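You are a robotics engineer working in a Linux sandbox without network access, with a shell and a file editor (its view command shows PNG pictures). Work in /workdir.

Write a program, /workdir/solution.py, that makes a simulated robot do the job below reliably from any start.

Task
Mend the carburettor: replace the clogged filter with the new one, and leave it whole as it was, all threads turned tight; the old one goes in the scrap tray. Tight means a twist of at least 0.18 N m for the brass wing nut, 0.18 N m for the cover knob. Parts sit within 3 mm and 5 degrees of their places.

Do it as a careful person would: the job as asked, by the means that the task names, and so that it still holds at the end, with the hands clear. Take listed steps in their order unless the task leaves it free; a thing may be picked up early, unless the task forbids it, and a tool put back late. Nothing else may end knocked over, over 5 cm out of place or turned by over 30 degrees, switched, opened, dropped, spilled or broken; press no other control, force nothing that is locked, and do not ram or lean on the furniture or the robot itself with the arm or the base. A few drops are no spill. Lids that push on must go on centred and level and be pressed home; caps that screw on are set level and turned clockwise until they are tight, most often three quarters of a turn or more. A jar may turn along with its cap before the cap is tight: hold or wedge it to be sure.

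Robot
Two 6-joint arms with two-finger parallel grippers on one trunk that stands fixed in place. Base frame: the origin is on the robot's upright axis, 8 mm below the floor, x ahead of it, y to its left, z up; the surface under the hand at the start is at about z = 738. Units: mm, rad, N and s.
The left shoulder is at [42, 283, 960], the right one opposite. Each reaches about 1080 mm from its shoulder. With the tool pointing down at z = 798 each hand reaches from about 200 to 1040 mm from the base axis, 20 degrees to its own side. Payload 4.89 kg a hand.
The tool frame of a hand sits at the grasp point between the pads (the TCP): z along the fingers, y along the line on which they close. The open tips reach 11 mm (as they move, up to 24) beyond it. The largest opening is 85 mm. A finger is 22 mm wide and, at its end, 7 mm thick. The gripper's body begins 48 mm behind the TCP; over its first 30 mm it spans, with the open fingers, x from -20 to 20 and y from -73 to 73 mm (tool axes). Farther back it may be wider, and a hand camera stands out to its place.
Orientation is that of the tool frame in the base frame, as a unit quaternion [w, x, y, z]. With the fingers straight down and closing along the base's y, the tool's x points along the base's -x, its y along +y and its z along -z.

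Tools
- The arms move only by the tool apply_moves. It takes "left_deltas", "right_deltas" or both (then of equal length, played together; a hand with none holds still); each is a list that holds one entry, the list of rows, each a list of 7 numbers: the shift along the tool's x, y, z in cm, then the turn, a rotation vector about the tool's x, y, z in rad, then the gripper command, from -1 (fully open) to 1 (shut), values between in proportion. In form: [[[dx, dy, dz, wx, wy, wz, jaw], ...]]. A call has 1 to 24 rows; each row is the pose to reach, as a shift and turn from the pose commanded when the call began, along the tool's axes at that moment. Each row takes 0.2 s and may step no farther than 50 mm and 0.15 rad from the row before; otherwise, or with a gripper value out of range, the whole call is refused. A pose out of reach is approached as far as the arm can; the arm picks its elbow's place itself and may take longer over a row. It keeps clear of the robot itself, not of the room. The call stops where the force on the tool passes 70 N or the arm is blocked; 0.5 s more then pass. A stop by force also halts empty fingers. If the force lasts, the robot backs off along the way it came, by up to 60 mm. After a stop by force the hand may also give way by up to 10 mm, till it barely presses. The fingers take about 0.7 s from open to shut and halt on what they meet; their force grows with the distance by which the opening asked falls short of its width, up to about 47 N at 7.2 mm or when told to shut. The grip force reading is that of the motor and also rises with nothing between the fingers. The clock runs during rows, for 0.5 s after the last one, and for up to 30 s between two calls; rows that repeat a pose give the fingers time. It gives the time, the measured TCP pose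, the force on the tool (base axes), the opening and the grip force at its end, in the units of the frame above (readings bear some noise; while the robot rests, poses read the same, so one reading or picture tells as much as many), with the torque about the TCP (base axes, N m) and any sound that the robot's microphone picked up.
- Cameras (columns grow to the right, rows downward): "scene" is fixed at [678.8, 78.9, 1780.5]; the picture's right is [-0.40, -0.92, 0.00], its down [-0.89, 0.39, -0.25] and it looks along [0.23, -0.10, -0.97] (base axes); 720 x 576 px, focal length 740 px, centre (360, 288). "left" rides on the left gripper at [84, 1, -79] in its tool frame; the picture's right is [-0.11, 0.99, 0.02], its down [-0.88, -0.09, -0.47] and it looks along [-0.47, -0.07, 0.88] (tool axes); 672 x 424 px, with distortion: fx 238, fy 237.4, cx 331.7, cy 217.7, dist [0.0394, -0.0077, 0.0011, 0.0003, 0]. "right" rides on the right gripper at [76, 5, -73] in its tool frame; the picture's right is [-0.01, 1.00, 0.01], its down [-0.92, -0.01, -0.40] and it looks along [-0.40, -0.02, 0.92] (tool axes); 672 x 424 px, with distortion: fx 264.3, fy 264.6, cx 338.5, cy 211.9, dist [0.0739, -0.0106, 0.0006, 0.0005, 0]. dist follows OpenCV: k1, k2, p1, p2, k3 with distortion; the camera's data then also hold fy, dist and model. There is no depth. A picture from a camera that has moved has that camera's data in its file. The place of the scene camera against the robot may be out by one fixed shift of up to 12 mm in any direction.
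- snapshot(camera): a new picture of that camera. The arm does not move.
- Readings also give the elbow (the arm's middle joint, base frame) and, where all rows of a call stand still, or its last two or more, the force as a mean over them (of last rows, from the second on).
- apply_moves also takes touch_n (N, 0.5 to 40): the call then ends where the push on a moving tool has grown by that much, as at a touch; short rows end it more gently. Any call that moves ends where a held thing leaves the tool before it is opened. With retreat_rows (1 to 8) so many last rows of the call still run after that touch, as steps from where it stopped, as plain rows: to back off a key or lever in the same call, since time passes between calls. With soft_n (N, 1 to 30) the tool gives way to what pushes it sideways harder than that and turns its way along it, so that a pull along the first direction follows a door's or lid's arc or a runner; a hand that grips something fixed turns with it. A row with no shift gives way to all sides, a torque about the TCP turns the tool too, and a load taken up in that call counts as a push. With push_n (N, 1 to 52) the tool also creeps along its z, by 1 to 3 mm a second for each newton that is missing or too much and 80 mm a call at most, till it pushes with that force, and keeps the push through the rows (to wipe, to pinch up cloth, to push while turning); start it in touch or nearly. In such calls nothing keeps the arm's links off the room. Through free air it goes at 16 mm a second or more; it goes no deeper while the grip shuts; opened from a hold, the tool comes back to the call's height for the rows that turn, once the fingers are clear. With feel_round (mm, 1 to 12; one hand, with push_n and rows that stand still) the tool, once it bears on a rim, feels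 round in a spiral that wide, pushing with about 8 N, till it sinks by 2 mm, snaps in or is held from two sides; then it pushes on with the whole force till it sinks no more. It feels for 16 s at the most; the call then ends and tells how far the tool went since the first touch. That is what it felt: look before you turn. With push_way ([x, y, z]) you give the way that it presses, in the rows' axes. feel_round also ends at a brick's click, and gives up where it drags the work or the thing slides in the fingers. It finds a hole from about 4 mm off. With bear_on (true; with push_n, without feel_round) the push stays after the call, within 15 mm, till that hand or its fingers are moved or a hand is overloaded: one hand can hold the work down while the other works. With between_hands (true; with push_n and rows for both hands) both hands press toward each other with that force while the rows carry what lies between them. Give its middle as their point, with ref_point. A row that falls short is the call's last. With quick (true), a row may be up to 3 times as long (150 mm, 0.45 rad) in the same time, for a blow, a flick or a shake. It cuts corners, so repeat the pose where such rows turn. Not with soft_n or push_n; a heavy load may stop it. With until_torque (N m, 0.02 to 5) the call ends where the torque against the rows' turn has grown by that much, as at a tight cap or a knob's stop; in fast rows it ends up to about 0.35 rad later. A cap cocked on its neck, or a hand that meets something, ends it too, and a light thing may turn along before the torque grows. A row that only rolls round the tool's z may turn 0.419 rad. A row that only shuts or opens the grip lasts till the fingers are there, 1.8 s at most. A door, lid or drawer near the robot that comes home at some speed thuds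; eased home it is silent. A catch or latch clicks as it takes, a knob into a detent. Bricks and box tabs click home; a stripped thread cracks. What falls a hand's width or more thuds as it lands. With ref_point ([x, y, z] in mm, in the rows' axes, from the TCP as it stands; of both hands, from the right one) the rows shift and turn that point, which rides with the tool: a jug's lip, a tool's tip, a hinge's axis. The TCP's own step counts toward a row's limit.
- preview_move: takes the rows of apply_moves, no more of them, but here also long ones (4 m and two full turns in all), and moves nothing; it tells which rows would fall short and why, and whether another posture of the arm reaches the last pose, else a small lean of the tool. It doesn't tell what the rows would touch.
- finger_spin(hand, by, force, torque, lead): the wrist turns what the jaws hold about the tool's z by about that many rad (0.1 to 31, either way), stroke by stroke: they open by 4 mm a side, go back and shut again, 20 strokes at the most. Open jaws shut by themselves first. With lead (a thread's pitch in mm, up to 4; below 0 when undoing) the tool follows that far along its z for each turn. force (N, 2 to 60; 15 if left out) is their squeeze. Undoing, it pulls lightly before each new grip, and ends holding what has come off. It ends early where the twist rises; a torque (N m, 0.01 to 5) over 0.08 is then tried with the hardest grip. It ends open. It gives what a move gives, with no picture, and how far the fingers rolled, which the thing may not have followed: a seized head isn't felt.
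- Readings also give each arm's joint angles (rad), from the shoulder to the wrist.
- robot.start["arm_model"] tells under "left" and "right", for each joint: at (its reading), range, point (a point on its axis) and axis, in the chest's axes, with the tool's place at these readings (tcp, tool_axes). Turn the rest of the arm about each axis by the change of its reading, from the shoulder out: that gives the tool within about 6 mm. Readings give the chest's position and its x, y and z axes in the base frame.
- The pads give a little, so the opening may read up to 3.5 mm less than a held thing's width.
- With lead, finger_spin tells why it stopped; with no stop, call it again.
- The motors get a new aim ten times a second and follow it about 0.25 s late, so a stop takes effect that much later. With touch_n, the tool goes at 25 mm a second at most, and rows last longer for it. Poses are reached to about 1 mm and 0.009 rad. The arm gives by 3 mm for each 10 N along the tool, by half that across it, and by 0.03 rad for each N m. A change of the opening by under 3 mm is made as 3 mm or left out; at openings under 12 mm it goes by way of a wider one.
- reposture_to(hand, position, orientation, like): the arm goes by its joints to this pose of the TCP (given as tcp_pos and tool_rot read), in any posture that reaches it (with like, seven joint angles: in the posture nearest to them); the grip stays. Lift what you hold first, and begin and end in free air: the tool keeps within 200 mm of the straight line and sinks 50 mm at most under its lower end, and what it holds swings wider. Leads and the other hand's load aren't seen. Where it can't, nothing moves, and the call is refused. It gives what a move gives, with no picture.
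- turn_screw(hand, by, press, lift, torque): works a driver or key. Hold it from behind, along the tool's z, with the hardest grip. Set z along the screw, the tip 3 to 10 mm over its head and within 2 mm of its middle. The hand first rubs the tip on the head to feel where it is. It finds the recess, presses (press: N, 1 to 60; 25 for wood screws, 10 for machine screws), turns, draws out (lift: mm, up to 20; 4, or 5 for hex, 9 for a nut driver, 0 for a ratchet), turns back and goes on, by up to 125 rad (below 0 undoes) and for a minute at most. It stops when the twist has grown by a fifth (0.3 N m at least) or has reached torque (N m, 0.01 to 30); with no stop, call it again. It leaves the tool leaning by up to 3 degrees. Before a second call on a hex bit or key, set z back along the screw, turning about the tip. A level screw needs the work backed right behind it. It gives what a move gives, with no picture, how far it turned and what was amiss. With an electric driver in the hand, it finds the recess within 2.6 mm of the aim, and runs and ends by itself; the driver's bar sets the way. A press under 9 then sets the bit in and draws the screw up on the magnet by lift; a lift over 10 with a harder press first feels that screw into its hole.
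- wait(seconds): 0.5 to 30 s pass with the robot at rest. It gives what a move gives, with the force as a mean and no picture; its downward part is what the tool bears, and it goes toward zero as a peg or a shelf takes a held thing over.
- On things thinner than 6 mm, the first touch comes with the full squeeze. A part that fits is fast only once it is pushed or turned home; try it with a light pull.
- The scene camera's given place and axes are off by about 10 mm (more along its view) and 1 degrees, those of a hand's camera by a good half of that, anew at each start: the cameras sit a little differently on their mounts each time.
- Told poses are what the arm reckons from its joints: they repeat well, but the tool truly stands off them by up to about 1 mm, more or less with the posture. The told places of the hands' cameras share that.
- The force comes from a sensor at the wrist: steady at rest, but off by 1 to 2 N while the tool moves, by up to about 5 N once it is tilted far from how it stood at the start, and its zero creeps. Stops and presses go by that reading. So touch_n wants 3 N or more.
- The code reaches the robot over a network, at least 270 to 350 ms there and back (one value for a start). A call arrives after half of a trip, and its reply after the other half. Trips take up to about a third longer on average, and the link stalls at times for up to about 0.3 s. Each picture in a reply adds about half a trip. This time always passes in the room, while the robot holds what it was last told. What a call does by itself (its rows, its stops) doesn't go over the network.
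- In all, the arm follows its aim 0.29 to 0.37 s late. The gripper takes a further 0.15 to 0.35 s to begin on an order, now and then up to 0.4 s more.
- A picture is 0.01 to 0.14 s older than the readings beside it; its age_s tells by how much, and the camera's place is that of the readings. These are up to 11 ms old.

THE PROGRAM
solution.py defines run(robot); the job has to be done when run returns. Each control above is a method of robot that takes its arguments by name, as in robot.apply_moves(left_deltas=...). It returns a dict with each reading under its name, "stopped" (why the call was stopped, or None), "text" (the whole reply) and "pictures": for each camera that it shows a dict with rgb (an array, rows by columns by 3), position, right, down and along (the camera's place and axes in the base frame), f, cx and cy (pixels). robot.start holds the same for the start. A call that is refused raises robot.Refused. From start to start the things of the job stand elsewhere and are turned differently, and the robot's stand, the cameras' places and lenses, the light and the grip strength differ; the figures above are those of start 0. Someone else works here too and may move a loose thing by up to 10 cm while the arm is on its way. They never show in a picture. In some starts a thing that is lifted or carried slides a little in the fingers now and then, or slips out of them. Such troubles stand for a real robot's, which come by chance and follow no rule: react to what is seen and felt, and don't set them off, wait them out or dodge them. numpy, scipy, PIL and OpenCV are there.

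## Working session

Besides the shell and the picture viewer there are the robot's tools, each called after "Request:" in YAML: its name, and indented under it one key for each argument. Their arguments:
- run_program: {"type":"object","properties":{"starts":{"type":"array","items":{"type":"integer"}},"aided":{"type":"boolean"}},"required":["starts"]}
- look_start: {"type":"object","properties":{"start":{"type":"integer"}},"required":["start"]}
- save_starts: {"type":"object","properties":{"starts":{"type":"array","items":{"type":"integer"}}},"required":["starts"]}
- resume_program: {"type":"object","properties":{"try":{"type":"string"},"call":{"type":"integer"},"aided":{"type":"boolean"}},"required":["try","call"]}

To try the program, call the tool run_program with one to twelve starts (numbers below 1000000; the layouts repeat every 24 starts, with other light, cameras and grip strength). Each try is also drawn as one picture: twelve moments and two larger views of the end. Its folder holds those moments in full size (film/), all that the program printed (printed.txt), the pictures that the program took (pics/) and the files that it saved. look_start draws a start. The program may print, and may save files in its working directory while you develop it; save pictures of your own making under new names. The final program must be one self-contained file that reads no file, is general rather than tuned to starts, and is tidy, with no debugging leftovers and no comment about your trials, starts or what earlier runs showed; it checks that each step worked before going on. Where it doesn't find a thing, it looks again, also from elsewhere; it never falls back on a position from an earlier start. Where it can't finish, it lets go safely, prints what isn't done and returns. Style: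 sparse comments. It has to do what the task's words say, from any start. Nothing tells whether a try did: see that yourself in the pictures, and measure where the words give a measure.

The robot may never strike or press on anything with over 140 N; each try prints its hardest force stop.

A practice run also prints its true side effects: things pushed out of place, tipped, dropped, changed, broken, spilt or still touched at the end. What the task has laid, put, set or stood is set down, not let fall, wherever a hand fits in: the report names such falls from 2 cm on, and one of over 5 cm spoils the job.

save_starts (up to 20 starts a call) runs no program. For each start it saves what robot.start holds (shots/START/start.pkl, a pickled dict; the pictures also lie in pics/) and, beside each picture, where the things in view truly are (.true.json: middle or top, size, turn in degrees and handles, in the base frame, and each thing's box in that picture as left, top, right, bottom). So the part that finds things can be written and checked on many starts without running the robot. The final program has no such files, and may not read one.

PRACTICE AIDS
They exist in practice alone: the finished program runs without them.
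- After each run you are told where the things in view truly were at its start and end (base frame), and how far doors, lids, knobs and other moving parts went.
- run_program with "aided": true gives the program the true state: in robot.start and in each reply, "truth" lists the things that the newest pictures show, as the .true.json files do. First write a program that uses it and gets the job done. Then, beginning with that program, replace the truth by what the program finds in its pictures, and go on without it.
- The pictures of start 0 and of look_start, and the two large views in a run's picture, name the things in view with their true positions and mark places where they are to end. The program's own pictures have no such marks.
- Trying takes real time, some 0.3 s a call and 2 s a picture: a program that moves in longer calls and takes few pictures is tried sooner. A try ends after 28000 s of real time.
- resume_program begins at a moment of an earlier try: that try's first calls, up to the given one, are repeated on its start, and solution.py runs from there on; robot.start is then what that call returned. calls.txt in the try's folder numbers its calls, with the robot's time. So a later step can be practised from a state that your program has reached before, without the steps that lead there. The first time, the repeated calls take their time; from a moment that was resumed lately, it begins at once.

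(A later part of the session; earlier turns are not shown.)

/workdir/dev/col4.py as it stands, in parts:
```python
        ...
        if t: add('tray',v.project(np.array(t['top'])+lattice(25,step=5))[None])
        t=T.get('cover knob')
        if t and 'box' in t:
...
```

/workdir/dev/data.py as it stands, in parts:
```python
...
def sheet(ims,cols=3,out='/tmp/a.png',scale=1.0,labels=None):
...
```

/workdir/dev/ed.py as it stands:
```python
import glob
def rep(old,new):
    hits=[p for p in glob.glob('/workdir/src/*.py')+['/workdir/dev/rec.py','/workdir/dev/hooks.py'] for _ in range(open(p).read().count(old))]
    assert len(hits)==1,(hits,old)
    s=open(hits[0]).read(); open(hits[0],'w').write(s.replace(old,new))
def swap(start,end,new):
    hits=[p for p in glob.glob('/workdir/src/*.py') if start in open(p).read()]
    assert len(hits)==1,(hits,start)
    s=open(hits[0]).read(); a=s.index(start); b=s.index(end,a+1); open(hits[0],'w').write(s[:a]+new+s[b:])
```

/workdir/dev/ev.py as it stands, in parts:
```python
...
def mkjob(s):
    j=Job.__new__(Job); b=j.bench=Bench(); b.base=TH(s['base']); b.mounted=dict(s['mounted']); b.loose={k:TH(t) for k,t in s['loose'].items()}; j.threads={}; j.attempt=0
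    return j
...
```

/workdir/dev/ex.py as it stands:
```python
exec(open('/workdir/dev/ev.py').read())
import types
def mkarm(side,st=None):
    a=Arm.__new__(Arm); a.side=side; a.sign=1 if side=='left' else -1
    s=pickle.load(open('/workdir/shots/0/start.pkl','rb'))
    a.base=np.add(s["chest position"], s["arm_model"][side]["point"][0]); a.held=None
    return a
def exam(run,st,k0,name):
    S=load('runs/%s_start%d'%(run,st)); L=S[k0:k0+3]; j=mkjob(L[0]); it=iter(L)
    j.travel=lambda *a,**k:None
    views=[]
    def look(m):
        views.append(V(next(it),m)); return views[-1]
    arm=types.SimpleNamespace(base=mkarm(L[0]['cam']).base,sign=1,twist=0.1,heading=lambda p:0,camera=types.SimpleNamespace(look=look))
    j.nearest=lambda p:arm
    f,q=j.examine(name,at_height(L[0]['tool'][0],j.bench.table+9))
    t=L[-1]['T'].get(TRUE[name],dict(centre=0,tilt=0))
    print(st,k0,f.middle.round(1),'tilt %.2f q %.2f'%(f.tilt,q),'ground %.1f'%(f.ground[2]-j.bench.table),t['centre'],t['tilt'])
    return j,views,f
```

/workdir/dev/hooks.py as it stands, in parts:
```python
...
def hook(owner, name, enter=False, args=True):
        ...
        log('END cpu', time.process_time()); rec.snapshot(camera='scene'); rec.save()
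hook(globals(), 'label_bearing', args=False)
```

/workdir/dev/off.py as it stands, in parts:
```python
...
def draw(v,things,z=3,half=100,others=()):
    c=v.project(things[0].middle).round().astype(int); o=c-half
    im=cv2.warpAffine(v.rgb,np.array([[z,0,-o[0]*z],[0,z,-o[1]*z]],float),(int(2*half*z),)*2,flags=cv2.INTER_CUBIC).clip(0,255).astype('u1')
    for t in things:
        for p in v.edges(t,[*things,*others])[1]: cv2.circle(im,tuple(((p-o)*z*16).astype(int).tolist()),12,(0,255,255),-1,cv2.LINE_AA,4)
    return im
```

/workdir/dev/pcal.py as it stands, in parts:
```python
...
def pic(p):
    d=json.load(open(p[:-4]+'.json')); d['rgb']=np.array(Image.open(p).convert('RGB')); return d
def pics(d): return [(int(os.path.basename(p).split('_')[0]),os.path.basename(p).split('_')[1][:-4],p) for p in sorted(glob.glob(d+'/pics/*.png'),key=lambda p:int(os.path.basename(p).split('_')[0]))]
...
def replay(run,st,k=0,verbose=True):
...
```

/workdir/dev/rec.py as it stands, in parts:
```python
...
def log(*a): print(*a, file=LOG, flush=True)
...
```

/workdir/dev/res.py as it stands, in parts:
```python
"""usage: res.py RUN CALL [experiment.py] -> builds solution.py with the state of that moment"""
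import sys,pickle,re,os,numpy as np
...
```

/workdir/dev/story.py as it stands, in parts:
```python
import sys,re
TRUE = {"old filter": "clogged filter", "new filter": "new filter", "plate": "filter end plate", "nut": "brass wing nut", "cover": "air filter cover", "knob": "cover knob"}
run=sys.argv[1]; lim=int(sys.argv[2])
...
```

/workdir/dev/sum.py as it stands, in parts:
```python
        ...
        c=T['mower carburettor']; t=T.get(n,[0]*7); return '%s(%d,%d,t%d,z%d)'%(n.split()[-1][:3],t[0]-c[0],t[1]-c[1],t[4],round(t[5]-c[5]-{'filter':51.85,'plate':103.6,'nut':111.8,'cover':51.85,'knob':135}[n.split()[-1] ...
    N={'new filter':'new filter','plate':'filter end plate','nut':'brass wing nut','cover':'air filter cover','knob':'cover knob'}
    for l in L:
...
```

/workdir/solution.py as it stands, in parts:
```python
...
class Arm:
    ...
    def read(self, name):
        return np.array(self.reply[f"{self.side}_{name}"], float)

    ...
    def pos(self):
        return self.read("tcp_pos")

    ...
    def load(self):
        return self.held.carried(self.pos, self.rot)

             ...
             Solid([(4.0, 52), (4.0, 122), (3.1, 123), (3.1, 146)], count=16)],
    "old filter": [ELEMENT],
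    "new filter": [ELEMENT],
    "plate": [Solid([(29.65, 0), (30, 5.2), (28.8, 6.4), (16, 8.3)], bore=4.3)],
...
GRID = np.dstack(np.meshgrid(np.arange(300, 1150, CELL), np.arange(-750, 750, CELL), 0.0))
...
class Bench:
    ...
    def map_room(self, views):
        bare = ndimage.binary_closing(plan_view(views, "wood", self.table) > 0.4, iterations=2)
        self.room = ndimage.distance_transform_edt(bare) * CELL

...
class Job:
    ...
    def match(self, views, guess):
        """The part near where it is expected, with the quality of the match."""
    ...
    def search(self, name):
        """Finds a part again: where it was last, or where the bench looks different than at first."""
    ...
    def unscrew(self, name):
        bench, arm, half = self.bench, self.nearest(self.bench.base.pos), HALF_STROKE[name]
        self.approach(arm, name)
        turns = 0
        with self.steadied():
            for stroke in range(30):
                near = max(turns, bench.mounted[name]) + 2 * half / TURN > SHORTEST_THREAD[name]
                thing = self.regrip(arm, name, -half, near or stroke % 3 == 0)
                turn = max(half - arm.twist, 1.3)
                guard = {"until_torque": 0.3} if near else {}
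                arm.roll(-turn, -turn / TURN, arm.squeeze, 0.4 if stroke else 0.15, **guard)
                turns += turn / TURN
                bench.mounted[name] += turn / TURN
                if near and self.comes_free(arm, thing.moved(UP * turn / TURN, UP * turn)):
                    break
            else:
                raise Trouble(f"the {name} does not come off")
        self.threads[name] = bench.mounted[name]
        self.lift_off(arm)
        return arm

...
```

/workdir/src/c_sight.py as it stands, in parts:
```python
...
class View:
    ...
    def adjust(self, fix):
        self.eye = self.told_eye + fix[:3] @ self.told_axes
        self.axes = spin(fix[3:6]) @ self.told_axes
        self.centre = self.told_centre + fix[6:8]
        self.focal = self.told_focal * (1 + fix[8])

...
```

View /tmp/a.png

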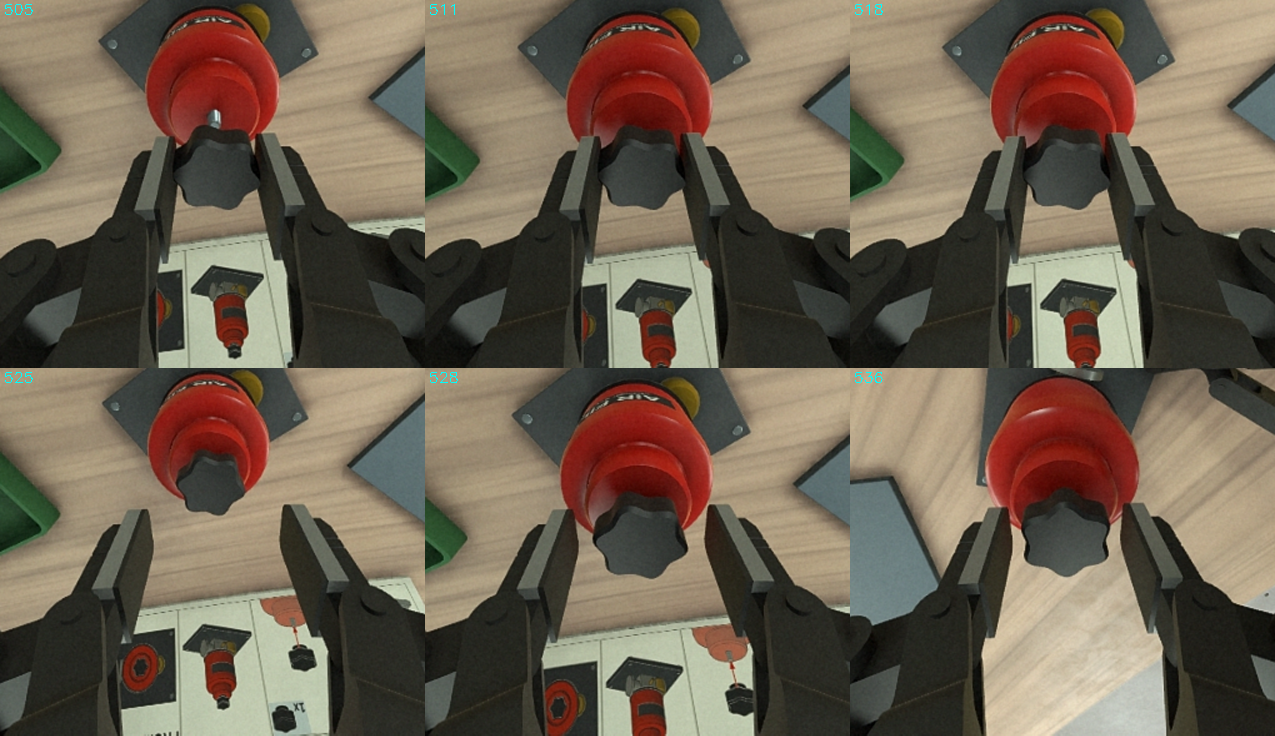

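```bash
cd /workdir && python - <<'E'
exec(open('dev/ed.py').read())
rep("0.4 if stroke else 0.15","0.4 if stroke else 0.12")
import glob,re,collections,numpy as np
TRUE = {"old filter": "clogged filter", "new filter": "new filter", "plate": "filter end plate", "nut": "brass wing nut", "cover": "air filter cover", "knob": "cover knob"}
R=collections.defaultdict(list); N=collections.Counter()
for f in sorted(glob.glob('runs/0[2-4]*/log.txt')):
    inj='drop' in ''.join(open(f[:-7]+'solution.py').read().split("hook(globals(), 'label_bearing'")[1:]) or 'DROP' in open(f[:-7]+'solution.py').read()
    L=open(f).read().split('\n'); N[inj]+=1
    for i,l in enumerate(L):
        m=re.match(r'TROUBLE Trouble the (.*) slipped',l)
        if not m: continue
        name=m[1]
        p=[re.search(r' p \[(.*?)\]',x) for x in L[max(0,i-8):i]]; p=[x for x in p if x]
        if not p: continue
        p=np.array(eval(p[-1][1])); T=None
        for x in L[i-2:]:
            if x.startswith('      T '+TRUE[name]+' ['): T=list(map(int,re.findall(r'-?\d+',x)))
            if re.match('>+ approach',x): break
        if T: R[name].append((inj,int(np.hypot(*(np.array(T[:2])-p[:2]))),T[4],int(p[0]),int(p[2]),T[2]<500))
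print(N)
for k,v in R.items():
    for inj in (False,True):
        print(k,'inj' if inj else 'real',' '.join('%d/t%d/x%d/z%d%s'%(*x[1:5],'FLOOR'*x[5]) for x in sorted(v) if x[0]==inj) if k in('cover','knob') or not inj else ' '.join('%d%s'%(x[1],'FLOOR'*x[5]) for x in sorted(v) if x[0]==inj))
E
cat > /tmp/t3.py <<'E'
exec(open('/workdir/dev/ex.py').read())
for d in sorted(glob.glob('runs/049_*')):
    S=load(d); k=[i for i,s in enumerate(S) if s.get('stack') and s['cam']=='scene'][1]
    views=[V(s,6) for s in S[k-2:k+1]]; j=mkjob(S[k]); b=j.bench; b.map_room(views)
    row=np.abs(GRID[:,0,1]-100).argmin(); xs=GRID[row,:,0][b.room[row]>0]
    print(d,b.base.pos.round(),'edge',xs.min(),[l.split('[')[-1].split(']')[0].split()[:2] for l in open(d+'/log.txt') if l.startswith('= parking')])
E
python /tmp/t3.py
```

```text
Counter({True: 91, False: 61})
plate real 6/t0/x656/z760 30/t180/x670/z801 40/t0/x738/z900 69/t0/x743/z909 74/t180/x764/z900
plate inj 0 0 0 1 1 1 1 2 2 4 5 6 6 7 8 9 13 14 16 21 21 32 44 45 45 47 47 47 49 56 57 62 65 88 99 137 148 165 208
cover real 4/t0/x915/z970 18/t0/x789/z816 154/t180/x695/z850 165/t180/x641/z972 375/t128/x646/z972FLOOR
cover inj 33/t0/x677/z960 33/t0/x760/z983 54/t128/x766/z959 62/t0/x711/z981 98/t0/x816/z971 123/t90/x725/z1000 132/t128/x838/z989 154/t90/x767/z975 155/t180/x747/z968 165/t175/x723/z874 171/t90/x783/z989 186/t90/x778/z989 198/t169/x713/z996 218/t128/x668/z978 293/t88/x756/z1002 360/t90/x717/z980 445/t128/x806/z984 470/t128/x671/z991FLOOR 551/t129/x711/z1003FLOOR 570/t90/x704/z984FLOOR 865/t90/x787/z968FLOOR 896/t128/x717/z969FLOOR 1366/t128/x776/z989FLOOR
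new filter real 52/t16/x853/z931
new filter inj 3 4 5 7 8 9 12 15 19 22 31 32 33 35 36 38 58 70 72 95 120 251
nut real 33/t127/x672/z928
nut inj 0 0 0 0 0 0 0 0 0 0 0 0 1 1 1 1 1 1 1 2 3 5 10 12 14 16 17 19 19 20 21 24 33 33 37 44 53 66 68 71 72 72 75 76 76 78 82 84 84 86 87 88 89 89 90 93 96 97 99 101 103 104 108 108 108 111 115 116 117 119 119 120 123 124 126 127 127 128 129 131 137 148 152 153 172 177 177 178 182 211 241
knob real 
knob inj 0/t0/x704/z934 7/t0/x823/z943 11/t42/x644/z939 12/t0/x726/z936 19/t180/x735/z918 24/t0/x789/z908 31/t180/x787/z929 59/t180/x700/z926 60/t180/x686/z921 70/t180/x706/z944 75/t180/x729/z778 89/t90/x779/z924 95/t180/x690/z923 98/t0/x772/z924 119/t180/x755/z916 132/t180/x728/z916 133/t0/x684/z906 177/t0/x739/z914 192/t180/x703/z925 226/t180/x832/z920 256/t180/x704/z934 258/t180/x786/z935 299/t159/x727/z916 315/t90/x819/z927 423/t180/x738/z919FLOOR 1149/t90/x814/z911FLOOR 1246/t90/x750/z940FLOOR 1490/t90/x765/z941FLOOR
old filter real 33/t0/x911/z928
old filter inj 4 5 6 7 13 16 17 21 24 36 38 40 40 42 54 55 59 65 85 90 91 95 111 223
runs/049_start313 [836. 160. 737.] edge 534.0 [['681.', '75.'], ['651.', '177.'], ['759.', '3.'], ['705.', '-78.']]
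runs/049_start319 [833. 184. 727.] edge 504.0 [['666.', '108.'], ['645.', '213.'], ['744.', '33.'], ['651.', '0.']]
runs/049_start321 [809.  90. 724.] edge 531.0 [['642.', '141.'], ['768.', '-84.'], ['663.', '-6.'], ['663.', '246.'], ['711.', '-198.']]
runs/049_start328 [828.  96. 724.] edge 573.0 [['684.', '-3.'], ['654.', '108.'], ['729.', '-102.'], ['822.', '-78.']]
runs/049_start329 [909. 232. 724.] edge 543.0 [['759.', '117.'], ['810.', '24.'], ['699.', '204.'], ['684.', '42.']]
runs/049_start330 [871. 108. 723.] edge 609.0 [['717.', '24.'], ['696.', '129.'], ['762.', '-75.'], ['672.', '255.']]
runs/049_start332 [861.  -8. 723.] edge 522.0 [['696.', '51.'], ['657.', '-51.'], ['717.', '156.'], ['717.', '-165.']]
runs/049_start335 [870. 160. 722.] edge 588.0 [['744.', '36.'], ['696.', '129.'], ['834.', '-21.'], ['765.', '-90.']]
```

```bash
cd /workdir && cat dev/pcal.py; python - <<'E'
for d in ('047_start317','048_start332','048_start335','047_start313'):
    out=[];n=0
    for l in open(f'/workdir/runs/{d}/calls.txt'):
        k,t,_,name=l.split()[:4]
        if name=='snapshot': out.append('%d%s'%(n,'@%d'%(len(out)) if n>9 or n==0 else '')); n=0
        else: n+=1
    print(d,' '.join(out[25:]))
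E
```

```text
exec(open('/workdir/dev/ev.py').read())
import json,types,os
from PIL import Image
def pic(p):
    d=json.load(open(p[:-4]+'.json')); d['rgb']=np.array(Image.open(p).convert('RGB')); return d
def pics(d): return [(int(os.path.basename(p).split('_')[0]),os.path.basename(p).split('_')[1][:-4],p) for p in sorted(glob.glob(d+'/pics/*.png'),key=lambda p:int(os.path.basename(p).split('_')[0]))]
class FakeRobot:
    Refused=KeyError
    def __init__(s,run,st):
        s.start=pickle.load(open('/workdir/shots/%d/start.pkl'%st,'rb')); s.P=[x for x in pics('/workdir/runs/%s_start%d'%(run,st)) if x[0]]; s.k=0
    def snapshot(s,camera):
        n,c,p=s.P[s.k]; s.k+=1; assert c==camera,(n,c,camera)
        return {'pictures':{c:pic(p)}}
_fit=fit; LAST={}
def fit(*a,**k):
    r=_fit(*a,**k); LAST.setdefault('fits',[]).append((a[0],a[1](r[0]),r)); return r
def replay(run,st,k=0,verbose=True):
    r=FakeRobot(run,st); r.k=k; j=Job(r); j.travel=lambda *a,**k:None; j.use=lambda a:None
    T=[t for t in json.load(open('/workdir/shots/%d/pics/000_scene.true.json'%st)) ] if 0 else None
    j.feel=lambda arm,p:p[2]; LAST.clear()
    try: j.get_bearings(); res='ok'
    except Trouble as t: res=str(t)
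    print(st,res,j.bench.base.pos.round(1),'%.3f'%j.bench.base.scale)
    if verbose:
        for views,things,(v,sh,c) in LAST['fits']: print('  ',v.round(3),'\n      ',sh.mean(1),c.sum(1))
    return j
047_start317 14@25 2 2 9 5 6 7 7 6 3 6 6 6 6 7 14@40 4 2 9 2 3 1 3 2 5 4 0@51 5 4 4 4 2 4 4 4 5 4 4 4 5 4 4 4 3 4 6 4 2 3 8 4 7 6 7 6 7 4 11@82 4 2 3 4 5 8 2 2 2 2 3 2 2 4 6 2 7 7 7 3 12@103
048_start332 7 14@26 3 2 9 4 4 7 7 6 5 15@36 4 2 9 4 2 1 3 2 9 4 4 3 3 1 3 4 4 3 2 4 4 7 4 4 4 4 3 4 4 4 2 4 5 4 2 4 9 4 7 6 7 6 4 14@80 4 2 3 4 4 8 3 3 3 3 3 2 2 4 7 3 7 7 6 6 13@101
048_start335 6 14@26 2 2 9 4 3 7 6 6 7 2 14@37 4 2 9 2 3 1 3 2 5 4 0@48 5 4 4 4 2 4 3 7 5 4 4 4 3 4 4 4 2 4 7 4 2 4 8 4 7 6 7 7 6 16@78 4 2 3 2 7 2 2 2 2 3 2 2 4 5 5 2 7 6 7 7 16@99
047_start313 7 6 14@27 2 2 9 4 4 7 6 7 6 5 7 6 7 15@41 4 2 9 2 3 1 3 2 5 4 0@52 5 4 4 4 2 3 4 7 1 2 9 4 4 4 4 2 4 4 4 5 2 3 4 4 6 4 9 4 7 6 6 7 6 6 18@87 4 2 3 4 6 2 2 2 2 3 2 2 4 7 2 7 7 6 4 12@107
```

```bash
cd /workdir && cat > /tmp/t4.py <<'E'
exec(open('/workdir/dev/pcal.py').read())
ims=[];lab=[]
for d,ks in (('047_start317',(43,59)),('048_start332',(39,58)),('048_start335',(40,56))):
    P=[x for x in pics('/workdir/runs/'+d) if x[0]]
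    for k in ks: ims.append(pic(P[k][2])['rgb']); lab.append('%s %d'%(d,k))
sheet(ims[::2]+ims[1::2],3,scale=0.66,labels=lab[::2]+lab[1::2])
E
python /tmp/t4.py
```

```text
(no output)
```

View /tmp/a.png

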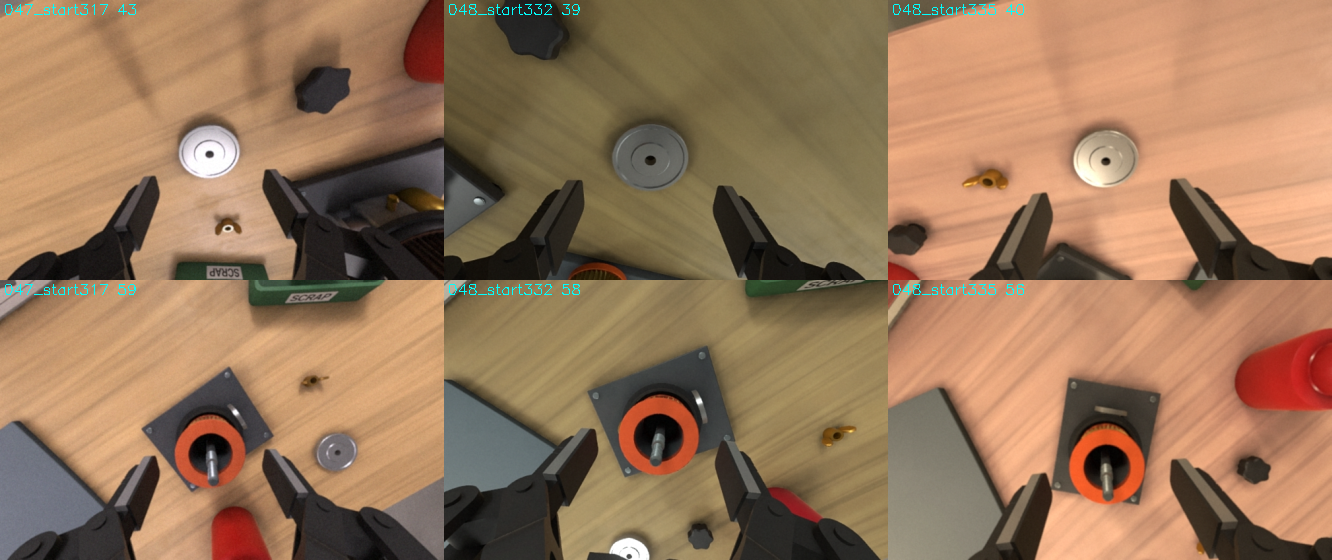

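Request:
save_starts:
  starts: [330]

```text
shots/330: start.pkl, pics/000_scene.true.json, pics/000_right.true.json, pics/000_left.true.json
```

```bash
cd /workdir && sed -i 's/(43,59)/(60,65)/; s/(39,58)/(59,64)/; s/(40,56)/(57,62)/; s/scale=0.66/scale=0.55/' /tmp/t4.py && python /tmp/t4.py; cat > /tmp/t5.py <<'E'
exec(open('/workdir/dev/pcal.py').read())
replay('048',330)
E
python /tmp/t5.py; ls runs/048_start330/pics | grep png | head -40 | tr '\n' ' '
```

```text
330 the views of the carburettor do not agree [871.2 108.  724.7] 0.945
   [ -5.4   -1.8   -0.42  -0.     0.    -0.01   0.24  -0.06   0.    -7.96 -12.56 -20.95  -0.05   0.21   1.89   0.  ] 
       [0.23 0.27 0.24 0.24 0.28 0.28 0.37] [226 240 241 241 244 242 249]
   [ -5.98   0.48   3.93  -0.01   0.    -0.01  -0.07   0.35   0.    -7.88 -12.11 -18.58  -0.05   0.19   1.92   0.49] 
       [0.62 0.72 0.64 0.68 0.7  0.71 0.73] [411 436 420 421 411 420 460]
   [ -5.98   0.67   4.03  -0.01  -0.    -0.01   0.13   0.2    0.    -7.83 -12.02   0.    -0.06   0.53   1.91   0.52] 
       [0.81 0.89 0.85 0.82 0.85 0.89 0.88] [451 458 442 442 439 436 528]
   [ -6.     0.67   3.99  -0.01  -0.    -0.01   0.12   0.21   0.    -7.84 -12.02   0.    -0.06   0.53   1.91   0.52] 
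       [0.81 0.89 0.85 0.82 0.85 0.88 0.87] [451 458 442 442 439 436 528]
   [ 4.93  0.96  6.33  0.01  0.    0.    0.18 -0.45  0.   -0.31 -0.12  0.    0.    0.    1.89  0.  ] 
       [0.2  0.33 0.44 0.21 0.21 0.26 0.3 ] [223 247 148 223 220 240 221]
   [ 4.84  1.41  7.86  0.   -0.    0.01  0.36 -0.24  0.   -0.59 -0.16  0.    0.    0.    1.92  0.56] 
       [0.63 0.7  0.77 0.61 0.63 0.66 0.49] [428 409 316 422 397 405 409]
   [ 4.69  1.71  8.29  0.   -0.    0.01  0.36 -0.16 -0.   -0.71 -0.12  0.    0.    0.    1.92  0.52] 
       [0.79 0.84 0.84 0.83 0.81 0.85 0.42] [477 466 341 469 399 454 454]
000_left.png 000_right.png 000_scene.png 002_left.png 006_right.png 009_scene.png 011_left.png 015_left.png 019_left.png 022_left.png 026_left.png 029_left.png 032_left.png 048_right.png 053_right.png 058_right.png 063_right.png 067_right.png 072_right.png 075_right.png 079_left.png 084_right.png 086_scene.png 088_left.png 092_left.png 095_left.png 099_left.png 102_left.png 106_left.png 108_left.png 124_right.png 129_right.png 133_right.png 138_right.png 142_right.png 147_right.png 149_right.png 153_left.png 157_right.png 160_scene.png 
```

View /tmp/a.png

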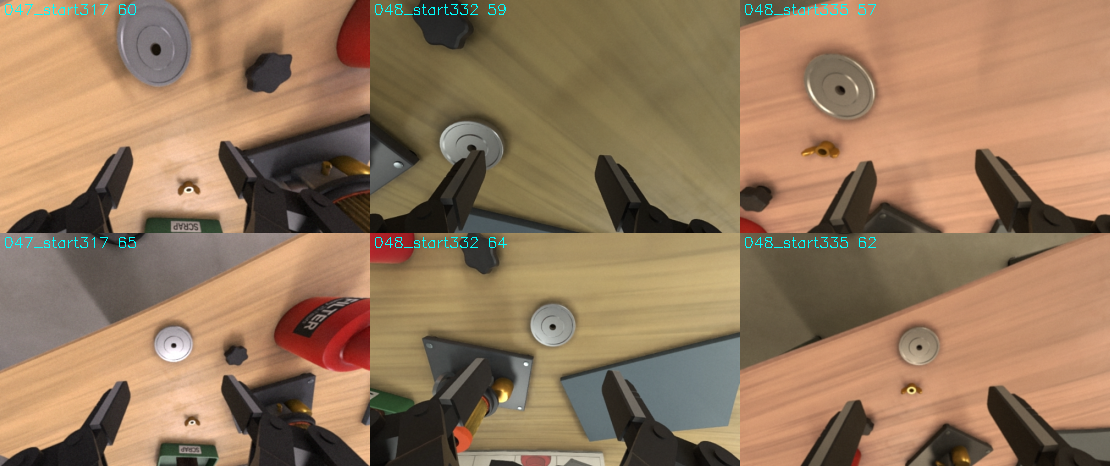

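```bash
cd /workdir && cat > /tmp/t5.py <<'E'
exec(open('/workdir/dev/pcal.py').read())
ims=[]
for k in (0,17):
    replay('048',330,k,False); views,things,(v,sh,c)=LAST['fits'][-1]; print(v.round(3),sh.mean(1),sh[-1])
    for x in views: x.adjust(v[:9])
    ims.append(draw(views[-1],things,z=2.6,half=100))
sheet(ims,2)
E
python /tmp/t5.py; cat runs/048_start330/pics/075_right.json; echo; cat runs/048_start330/pics/149_right.json; echo; python - <<'E'
import glob,re,numpy as np
A=[]
for f in sorted(glob.glob('/workdir/runs/0[34]*/log.txt')):
    L=[l for l in open(f) if l.startswith('  fit ')]
    if len(L)>=7 and f>'/workdir/runs/032':
        for l in (L[3],L[6]):
            a=[float(x) for x in re.findall(r'\[(.*?)\]',l)[-1].split()]
            if len(a)==7: A.append(a)
A=np.array(A); print(len(A)); print(np.percentile(A,[0,2,10,50],axis=0).round(2))
E
```

```text
330 the views of the carburettor do not agree [871.2 108.  724.7] 0.945
[ 4.69  1.71  8.29  0.   -0.    0.01  0.36 -0.16 -0.   -0.71 -0.12  0.    0.    0.    1.92  0.52] [0.79 0.84 0.84 0.83 0.81 0.85 0.42] [0.24 0.64 0.4 ]
330 ok [871.1 107.7 722.7] 0.955
[ 4.82  1.33  7.53  0.    0.    0.   -0.29 -0.27 -0.   -0.06  0.33  0.    0.    0.    1.92  0.52] [0.83 0.83 0.86 0.84 0.8  0.84 0.81] [0.58 0.95 0.88]
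{"position": [891.4, 138.3, 1026.3], "right": [0.794, -0.6078, 0.009], "down": [-0.6071, -0.7936, -0.0407], "along": [0.0319, 0.0268, -0.9992], "f": 290.4, "cx": 336.6, "cy": 220.9, "fy": 290.1, "dist": [0.0523, -0.0284, 0.001, -0.0001, 0], "model": "radial", "age_s": 0.124}
{"position": [890.5, 137.7, 1026.1], "right": [0.7935, -0.6084, 0.014], "down": [-0.6074, -0.7931, -0.0441], "along": [0.0379, 0.0265, -0.999], "f": 290.4, "cx": 336.6, "cy": 220.9, "fy": 290.1, "dist": [0.0523, -0.0284, 0.001, -0.0001, 0], "model": "radial", "age_s": 0.131}
166
[[0.69 0.31 0.71 0.67 0.71 0.3  0.69]
 [0.73 0.55 0.76 0.73 0.74 0.58 0.75]
 [0.78 0.81 0.8  0.78 0.8  0.81 0.79]
 [0.83 0.87 0.86 0.84 0.85 0.87 0.83]]
```

View /tmp/a.png

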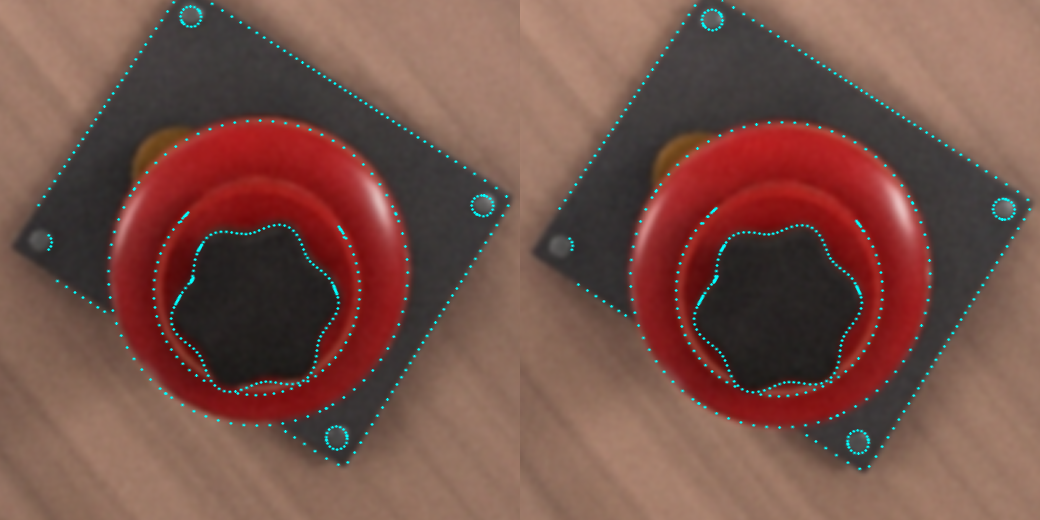

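```bash
cd /workdir && cat src/*.py > solution.py && python -m py_compile solution.py && cp solution.py /tmp/sol_v050.py && diff /tmp/sol_v047.py solution.py
```

```text
1394c1394
<                 arm.roll(-turn, -turn / TURN, arm.squeeze, 0.4 if stroke else 0.15, **guard)
---
>                 arm.roll(-turn, -turn / TURN, arm.squeeze, 0.4 if stroke else 0.12, **guard)
```

Request:
run_program:
  starts: [336,337,338,339,340,341,342,343,344,345,346,347]

```text
start 336: the program ran to its end; ended at 986 s after 491 calls; force stops 0; side effects: none; picture: runs/051_start336/film.png
truly, at the start (base frame, mm): mower carburettor middle [858.0, 23.0, 811.0], turned -107.0 degrees; new filter middle [864.0, 320.0, 773.0], turned -8.0 degrees; air filter cover middle [858.0, 23.0, 832.0], turned -107.0 degrees; cover knob middle [858.0, 23.0, 883.0], turned -107.0 degrees; scrap tray top [1010.0, -253.0, 742.0], turned -66.0 degrees
truly, at the end (base frame, mm): mower carburettor middle [859.0, 23.0, 811.0], turned -107.0 degrees; air filter cover middle [860.0, 23.0, 832.0], turned -107.0 degrees; cover knob middle [859.0, 23.0, 883.0], turned 174.0 degrees; clogged filter middle [1014.0, -258.0, 768.0], turned -126.0 degrees
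The filter is changed, both threads are tight, and the old filter is in the scrap tray.

start 337: the program ran to its end; ended at 1134 s after 562 calls; force stops 0; side effects: none; picture: runs/051_start337/film.png
truly, at the start (base frame, mm): mower carburettor middle [837.0, 160.0, 804.0], turned -61.0 degrees; new filter middle [755.0, 332.0, 761.0], turned -115.0 degrees; air filter cover middle [837.0, 160.0, 822.0], turned -61.0 degrees; cover knob middle [837.0, 160.0, 869.0], turned -61.0 degrees; scrap tray top [922.0, -103.0, 741.0], turned -71.0 degrees
truly, at the end (base frame, mm): mower carburettor middle [837.0, 161.0, 804.0], turned -61.0 degrees; air filter cover middle [837.0, 161.0, 822.0], turned -61.0 degrees; cover knob middle [837.0, 161.0, 869.0], turned 132.0 degrees; clogged filter middle [918.0, -117.0, 765.0], turned -61.0 degrees; scrap tray top [922.0, -103.0, 741.0], turned -71.0 degrees
Trouble: the plate slipped out of the fingers
Trouble: the old filter slipped out of the fingers
The filter is changed, both threads are tight, and the old filter is in the scrap tray.

start 338: the program ran to its end; ended at 974 s after 486 calls; force stops 0; side effects: none; picture: runs/051_start338/film.png
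truly, at the start (base frame, mm): mower carburettor middle [864.0, 39.0, 795.0], turned -62.0 degrees; new filter middle [767.0, 289.0, 751.0], turned 83.0 degrees; air filter cover middle [864.0, 39.0, 814.0], turned -62.0 degrees; cover knob middle [864.0, 39.0, 862.0], turned -62.0 degrees; scrap tray top [914.0, -271.0, 731.0], turned -91.0 degrees
truly, at the end (base frame, mm): mower carburettor middle [866.0, 39.0, 795.0], turned -63.0 degrees; air filter cover middle [866.0, 39.0, 814.0], turned -62.0 degrees; cover knob middle [866.0, 39.0, 862.0], turned 79.0 degrees; clogged filter middle [917.0, -280.0, 755.0], turned -83.0 degrees; scrap tray top [914.0, -271.0, 731.0], turned -91.0 degrees
The filter is changed, both threads are tight, and the old filter is in the scrap tray.

start 339: the program ran to its end; ended at 1000 s after 503 calls; force stops 0; side effects: none; picture: runs/051_start339/film.png
truly, at the start (base frame, mm): mower carburettor middle [781.0, -36.0, 808.0], turned -171.0 degrees; new filter middle [815.0, 154.0, 761.0], turned -98.0 degrees; air filter cover middle [781.0, -36.0, 828.0], turned -171.0 degrees; cover knob middle [781.0, -36.0, 880.0], turned 98.0 degrees; scrap tray top [967.0, -299.0, 739.0], turned -103.0 degrees; scrap tray middle [967.0, -299.0, 750.0], turned -103.0 degrees
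truly, at the end (base frame, mm): mower carburettor middle [780.0, -36.0, 808.0], turned -172.0 degrees; new filter middle [780.0, -36.0, 812.0], turned -109.0 degrees; filter end plate middle [781.0, -36.0, 842.0], turned -172.0 degrees; air filter cover middle [781.0, -35.0, 828.0], turned -172.0 degrees; brass wing nut middle [780.0, -36.0, 855.0], turned -162.0 degrees; cover knob middle [780.0, -36.0, 879.0], turned -74.0 degrees; clogged filter middle [969.0, -295.0, 765.0], turned 169.0 degrees; scrap tray top [967.0, -299.0, 739.0], turned -103.0 degrees
The filter is changed, both threads are tight, and the old filter is in the scrap tray.

start 340: the program ran to its end; ended at 998 s after 503 calls; force stops 0; side effects: none; picture: runs/051_start340/film.png
truly, at the start (base frame, mm): mower carburettor middle [827.0, 28.0, 802.0], turned -108.0 degrees; new filter middle [885.0, 352.0, 769.0], turned 107.0 degrees; air filter cover middle [827.0, 28.0, 821.0], turned -108.0 degrees; cover knob middle [827.0, 28.0, 867.0], turned -108.0 degrees; scrap tray top [904.0, -209.0, 740.0], turned -103.0 degrees; air cleaner board middle [917.0, 363.0, 741.0], turned -49.0 degrees
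truly, at the end (base frame, mm): mower carburettor middle [829.0, 27.0, 802.0], turned -108.0 degrees; air filter cover middle [829.0, 28.0, 821.0], turned -109.0 degrees; cover knob middle [829.0, 27.0, 867.0], turned -89.0 degrees; clogged filter middle [906.0, -210.0, 764.0], turned -124.0 degrees; scrap tray top [904.0, -209.0, 740.0], turned -103.0 degrees
The filter is changed, both threads are tight, and the old filter is in the scrap tray.

start 341: the program ran to its end; ended at 1014 s after 514 calls; force stops 0; side effects: none; picture: runs/051_start341/film.png
truly, at the start (base frame, mm): mower carburettor middle [837.0, 135.0, 802.0], turned -93.0 degrees; new filter middle [844.0, 384.0, 761.0], turned -128.0 degrees; air filter cover middle [837.0, 135.0, 823.0], turned -93.0 degrees; cover knob middle [837.0, 135.0, 878.0], turned 78.0 degrees; scrap tray top [946.0, -122.0, 729.0], turned -127.0 degrees
truly, at the end (base frame, mm): mower carburettor middle [839.0, 134.0, 802.0], turned -94.0 degrees; air filter cover middle [839.0, 135.0, 823.0], turned -94.0 degrees; cover knob middle [839.0, 134.0, 876.0], turned 31.0 degrees; clogged filter middle [948.0, -122.0, 756.0], turned -111.0 degrees; scrap tray top [946.0, -122.0, 729.0], turned -127.0 degrees
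The filter is changed, both threads are tight, and the old filter is in the scrap tray.

start 342: the program ran to its end; ended at 1153 s after 549 calls; force stops 0; side effects: none; picture: runs/051_start342/film.png
truly, at the start (base frame, mm): mower carburettor middle [830.0, 99.0, 789.0], turned -37.0 degrees; new filter middle [969.0, 361.0, 755.0], turned 139.0 degrees; air filter cover middle [830.0, 99.0, 807.0], turned -37.0 degrees; cover knob middle [830.0, 99.0, 853.0], turned -37.0 degrees; scrap tray top [965.0, -89.0, 727.0], turned -57.0 degrees
truly, at the end (base frame, mm): mower carburettor middle [830.0, 99.0, 789.0], turned -37.0 degrees; air filter cover middle [829.0, 99.0, 807.0], turned -37.0 degrees; cover knob middle [830.0, 99.0, 853.0], turned 123.0 degrees; clogged filter middle [966.0, -89.0, 750.0], turned -41.0 degrees; scrap tray top [965.0, -89.0, 727.0], turned -57.0 degrees
Trouble: the knob slipped out of the fingers
The filter is changed, both threads are tight, and the old filter is in the scrap tray.

start 343: the program ran to its end; ended at 1054 s after 533 calls; force stops 0; side effects: none; picture: runs/051_start343/film.png
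truly, at the start (base frame, mm): mower carburettor middle [832.0, 184.0, 798.0], turned -64.0 degrees; new filter middle [746.0, 349.0, 752.0], turned 46.0 degrees; air filter cover middle [832.0, 184.0, 818.0], turned -64.0 degrees; cover knob middle [832.0, 184.0, 869.0], turned -162.0 degrees; scrap tray top [887.0, -90.0, 730.0], turned -72.0 degrees
truly, at the end (base frame, mm): mower carburettor middle [832.0, 184.0, 798.0], turned -64.0 degrees; air filter cover middle [832.0, 184.0, 818.0], turned -65.0 degrees; cover knob middle [832.0, 184.0, 868.0], turned 174.0 degrees; clogged filter middle [888.0, -84.0, 756.0], turned -76.0 degrees; scrap tray top [887.0, -90.0, 730.0], turned -72.0 degrees
The filter is changed, both threads are tight, and the old filter is in the scrap tray.

start 344: the program ran to its end; ended at 1029 s after 526 calls; force stops 0; side effects: none; picture: runs/051_start344/film.png
truly, at the start (base frame, mm): mower carburettor middle [805.0, 77.0, 813.0], turned -77.0 degrees; new filter middle [895.0, 278.0, 774.0], turned -35.0 degrees; air filter cover middle [805.0, 77.0, 833.0], turned -77.0 degrees; cover knob middle [805.0, 77.0, 886.0], turned 63.0 degrees; scrap tray top [922.0, -118.0, 743.0], turned -66.0 degrees
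truly, at the end (base frame, mm): mower carburettor middle [805.0, 77.0, 813.0], turned -77.0 degrees; air filter cover middle [805.0, 77.0, 833.0], turned -77.0 degrees; cover knob middle [805.0, 77.0, 884.0], turned -167.0 degrees; clogged filter middle [921.0, -114.0, 769.0], turned -91.0 degrees; scrap tray top [922.0, -118.0, 743.0], turned -66.0 degrees
The filter is changed, both threads are tight, and the old filter is in the scrap tray.

start 345: the program ran to its end; ended at 1404 s after 642 calls; force stops 0; side effects: none; picture: runs/051_start345/film.png
truly, at the start (base frame, mm): mower carburettor middle [808.0, 90.0, 792.0], turned -89.0 degrees; new filter middle [960.0, 319.0, 751.0], turned 173.0 degrees; air filter cover middle [808.0, 90.0, 812.0], turned -89.0 degrees; cover knob middle [808.0, 90.0, 861.0], turned -89.0 degrees; scrap tray top [923.0, -143.0, 727.0], turned -115.0 degrees; scrap tray middle [923.0, -143.0, 737.0], turned -115.0 degrees
truly, at the end (base frame, mm): mower carburettor middle [808.0, 91.0, 792.0], turned -89.0 degrees; air filter cover middle [809.0, 90.0, 812.0], turned -88.0 degrees; cover knob middle [808.0, 91.0, 861.0], turned 133.0 degrees; clogged filter middle [927.0, -142.0, 751.0], turned -105.0 degrees; scrap tray top [923.0, -143.0, 727.0], turned -115.0 degrees
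Trouble: the knob slipped out of the fingers
Trouble: the plate slipped out of the fingers
The filter is changed, both threads are tight, and the old filter is in the scrap tray.

start 346: the program ran to its end; ended at 1100 s after 518 calls; force stops 0; side effects: none; picture: runs/051_start346/film.png
truly, at the start (base frame, mm): mower carburettor middle [918.0, 169.0, 805.0], turned -118.0 degrees; new filter middle [799.0, 419.0, 770.0], turned -84.0 degrees; air filter cover middle [918.0, 169.0, 824.0], turned -118.0 degrees; cover knob middle [918.0, 169.0, 873.0], turned 86.0 degrees; scrap tray top [974.0, -120.0, 741.0], turned -76.0 degrees; air cleaner board middle [890.0, 434.0, 741.0], turned -90.0 degrees
truly, at the end (base frame, mm): mower carburettor middle [921.0, 169.0, 805.0], turned -120.0 degrees; air filter cover middle [921.0, 168.0, 824.0], turned -118.0 degrees; cover knob middle [921.0, 169.0, 871.0], turned -51.0 degrees; clogged filter middle [976.0, -120.0, 765.0], turned -132.0 degrees; scrap tray top [974.0, -120.0, 741.0], turned -76.0 degrees
The filter is changed, both threads are tight, and the old filter is in the scrap tray.

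start 347: the program ran to its end; ended at 1205 s after 594 calls; force stops 0; side effects: none; picture: runs/051_start347/film.png
truly, at the start (base frame, mm): mower carburettor middle [837.0, 100.0, 795.0], turned -62.0 degrees; new filter middle [976.0, 335.0, 760.0], turned -63.0 degrees; air filter cover middle [837.0, 100.0, 814.0], turned -62.0 degrees; cover knob middle [837.0, 100.0, 861.0], turned -62.0 degrees; scrap tray top [892.0, -145.0, 732.0], turned -48.0 degrees; air cleaner board middle [908.0, 394.0, 732.0], turned -63.0 degrees
truly, at the end (base frame, mm): mower carburettor middle [840.0, 98.0, 795.0], turned -66.0 degrees; air filter cover middle [840.0, 98.0, 814.0], turned -67.0 degrees; cover knob middle [840.0, 98.0, 861.0], turned 68.0 degrees; clogged filter middle [894.0, -144.0, 756.0], turned -76.0 degrees; scrap tray top [892.0, -145.0, 732.0], turned -48.0 degrees
Trouble: the old filter slipped out of the fingers
Trouble: the nut is not where it was
The filter is changed, both threads are tight, and the old filter is in the scrap tray.
```

```bash
cd /workdir && cmp solution.py /tmp/sol_v050.py && echo same
```

```text
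same
```

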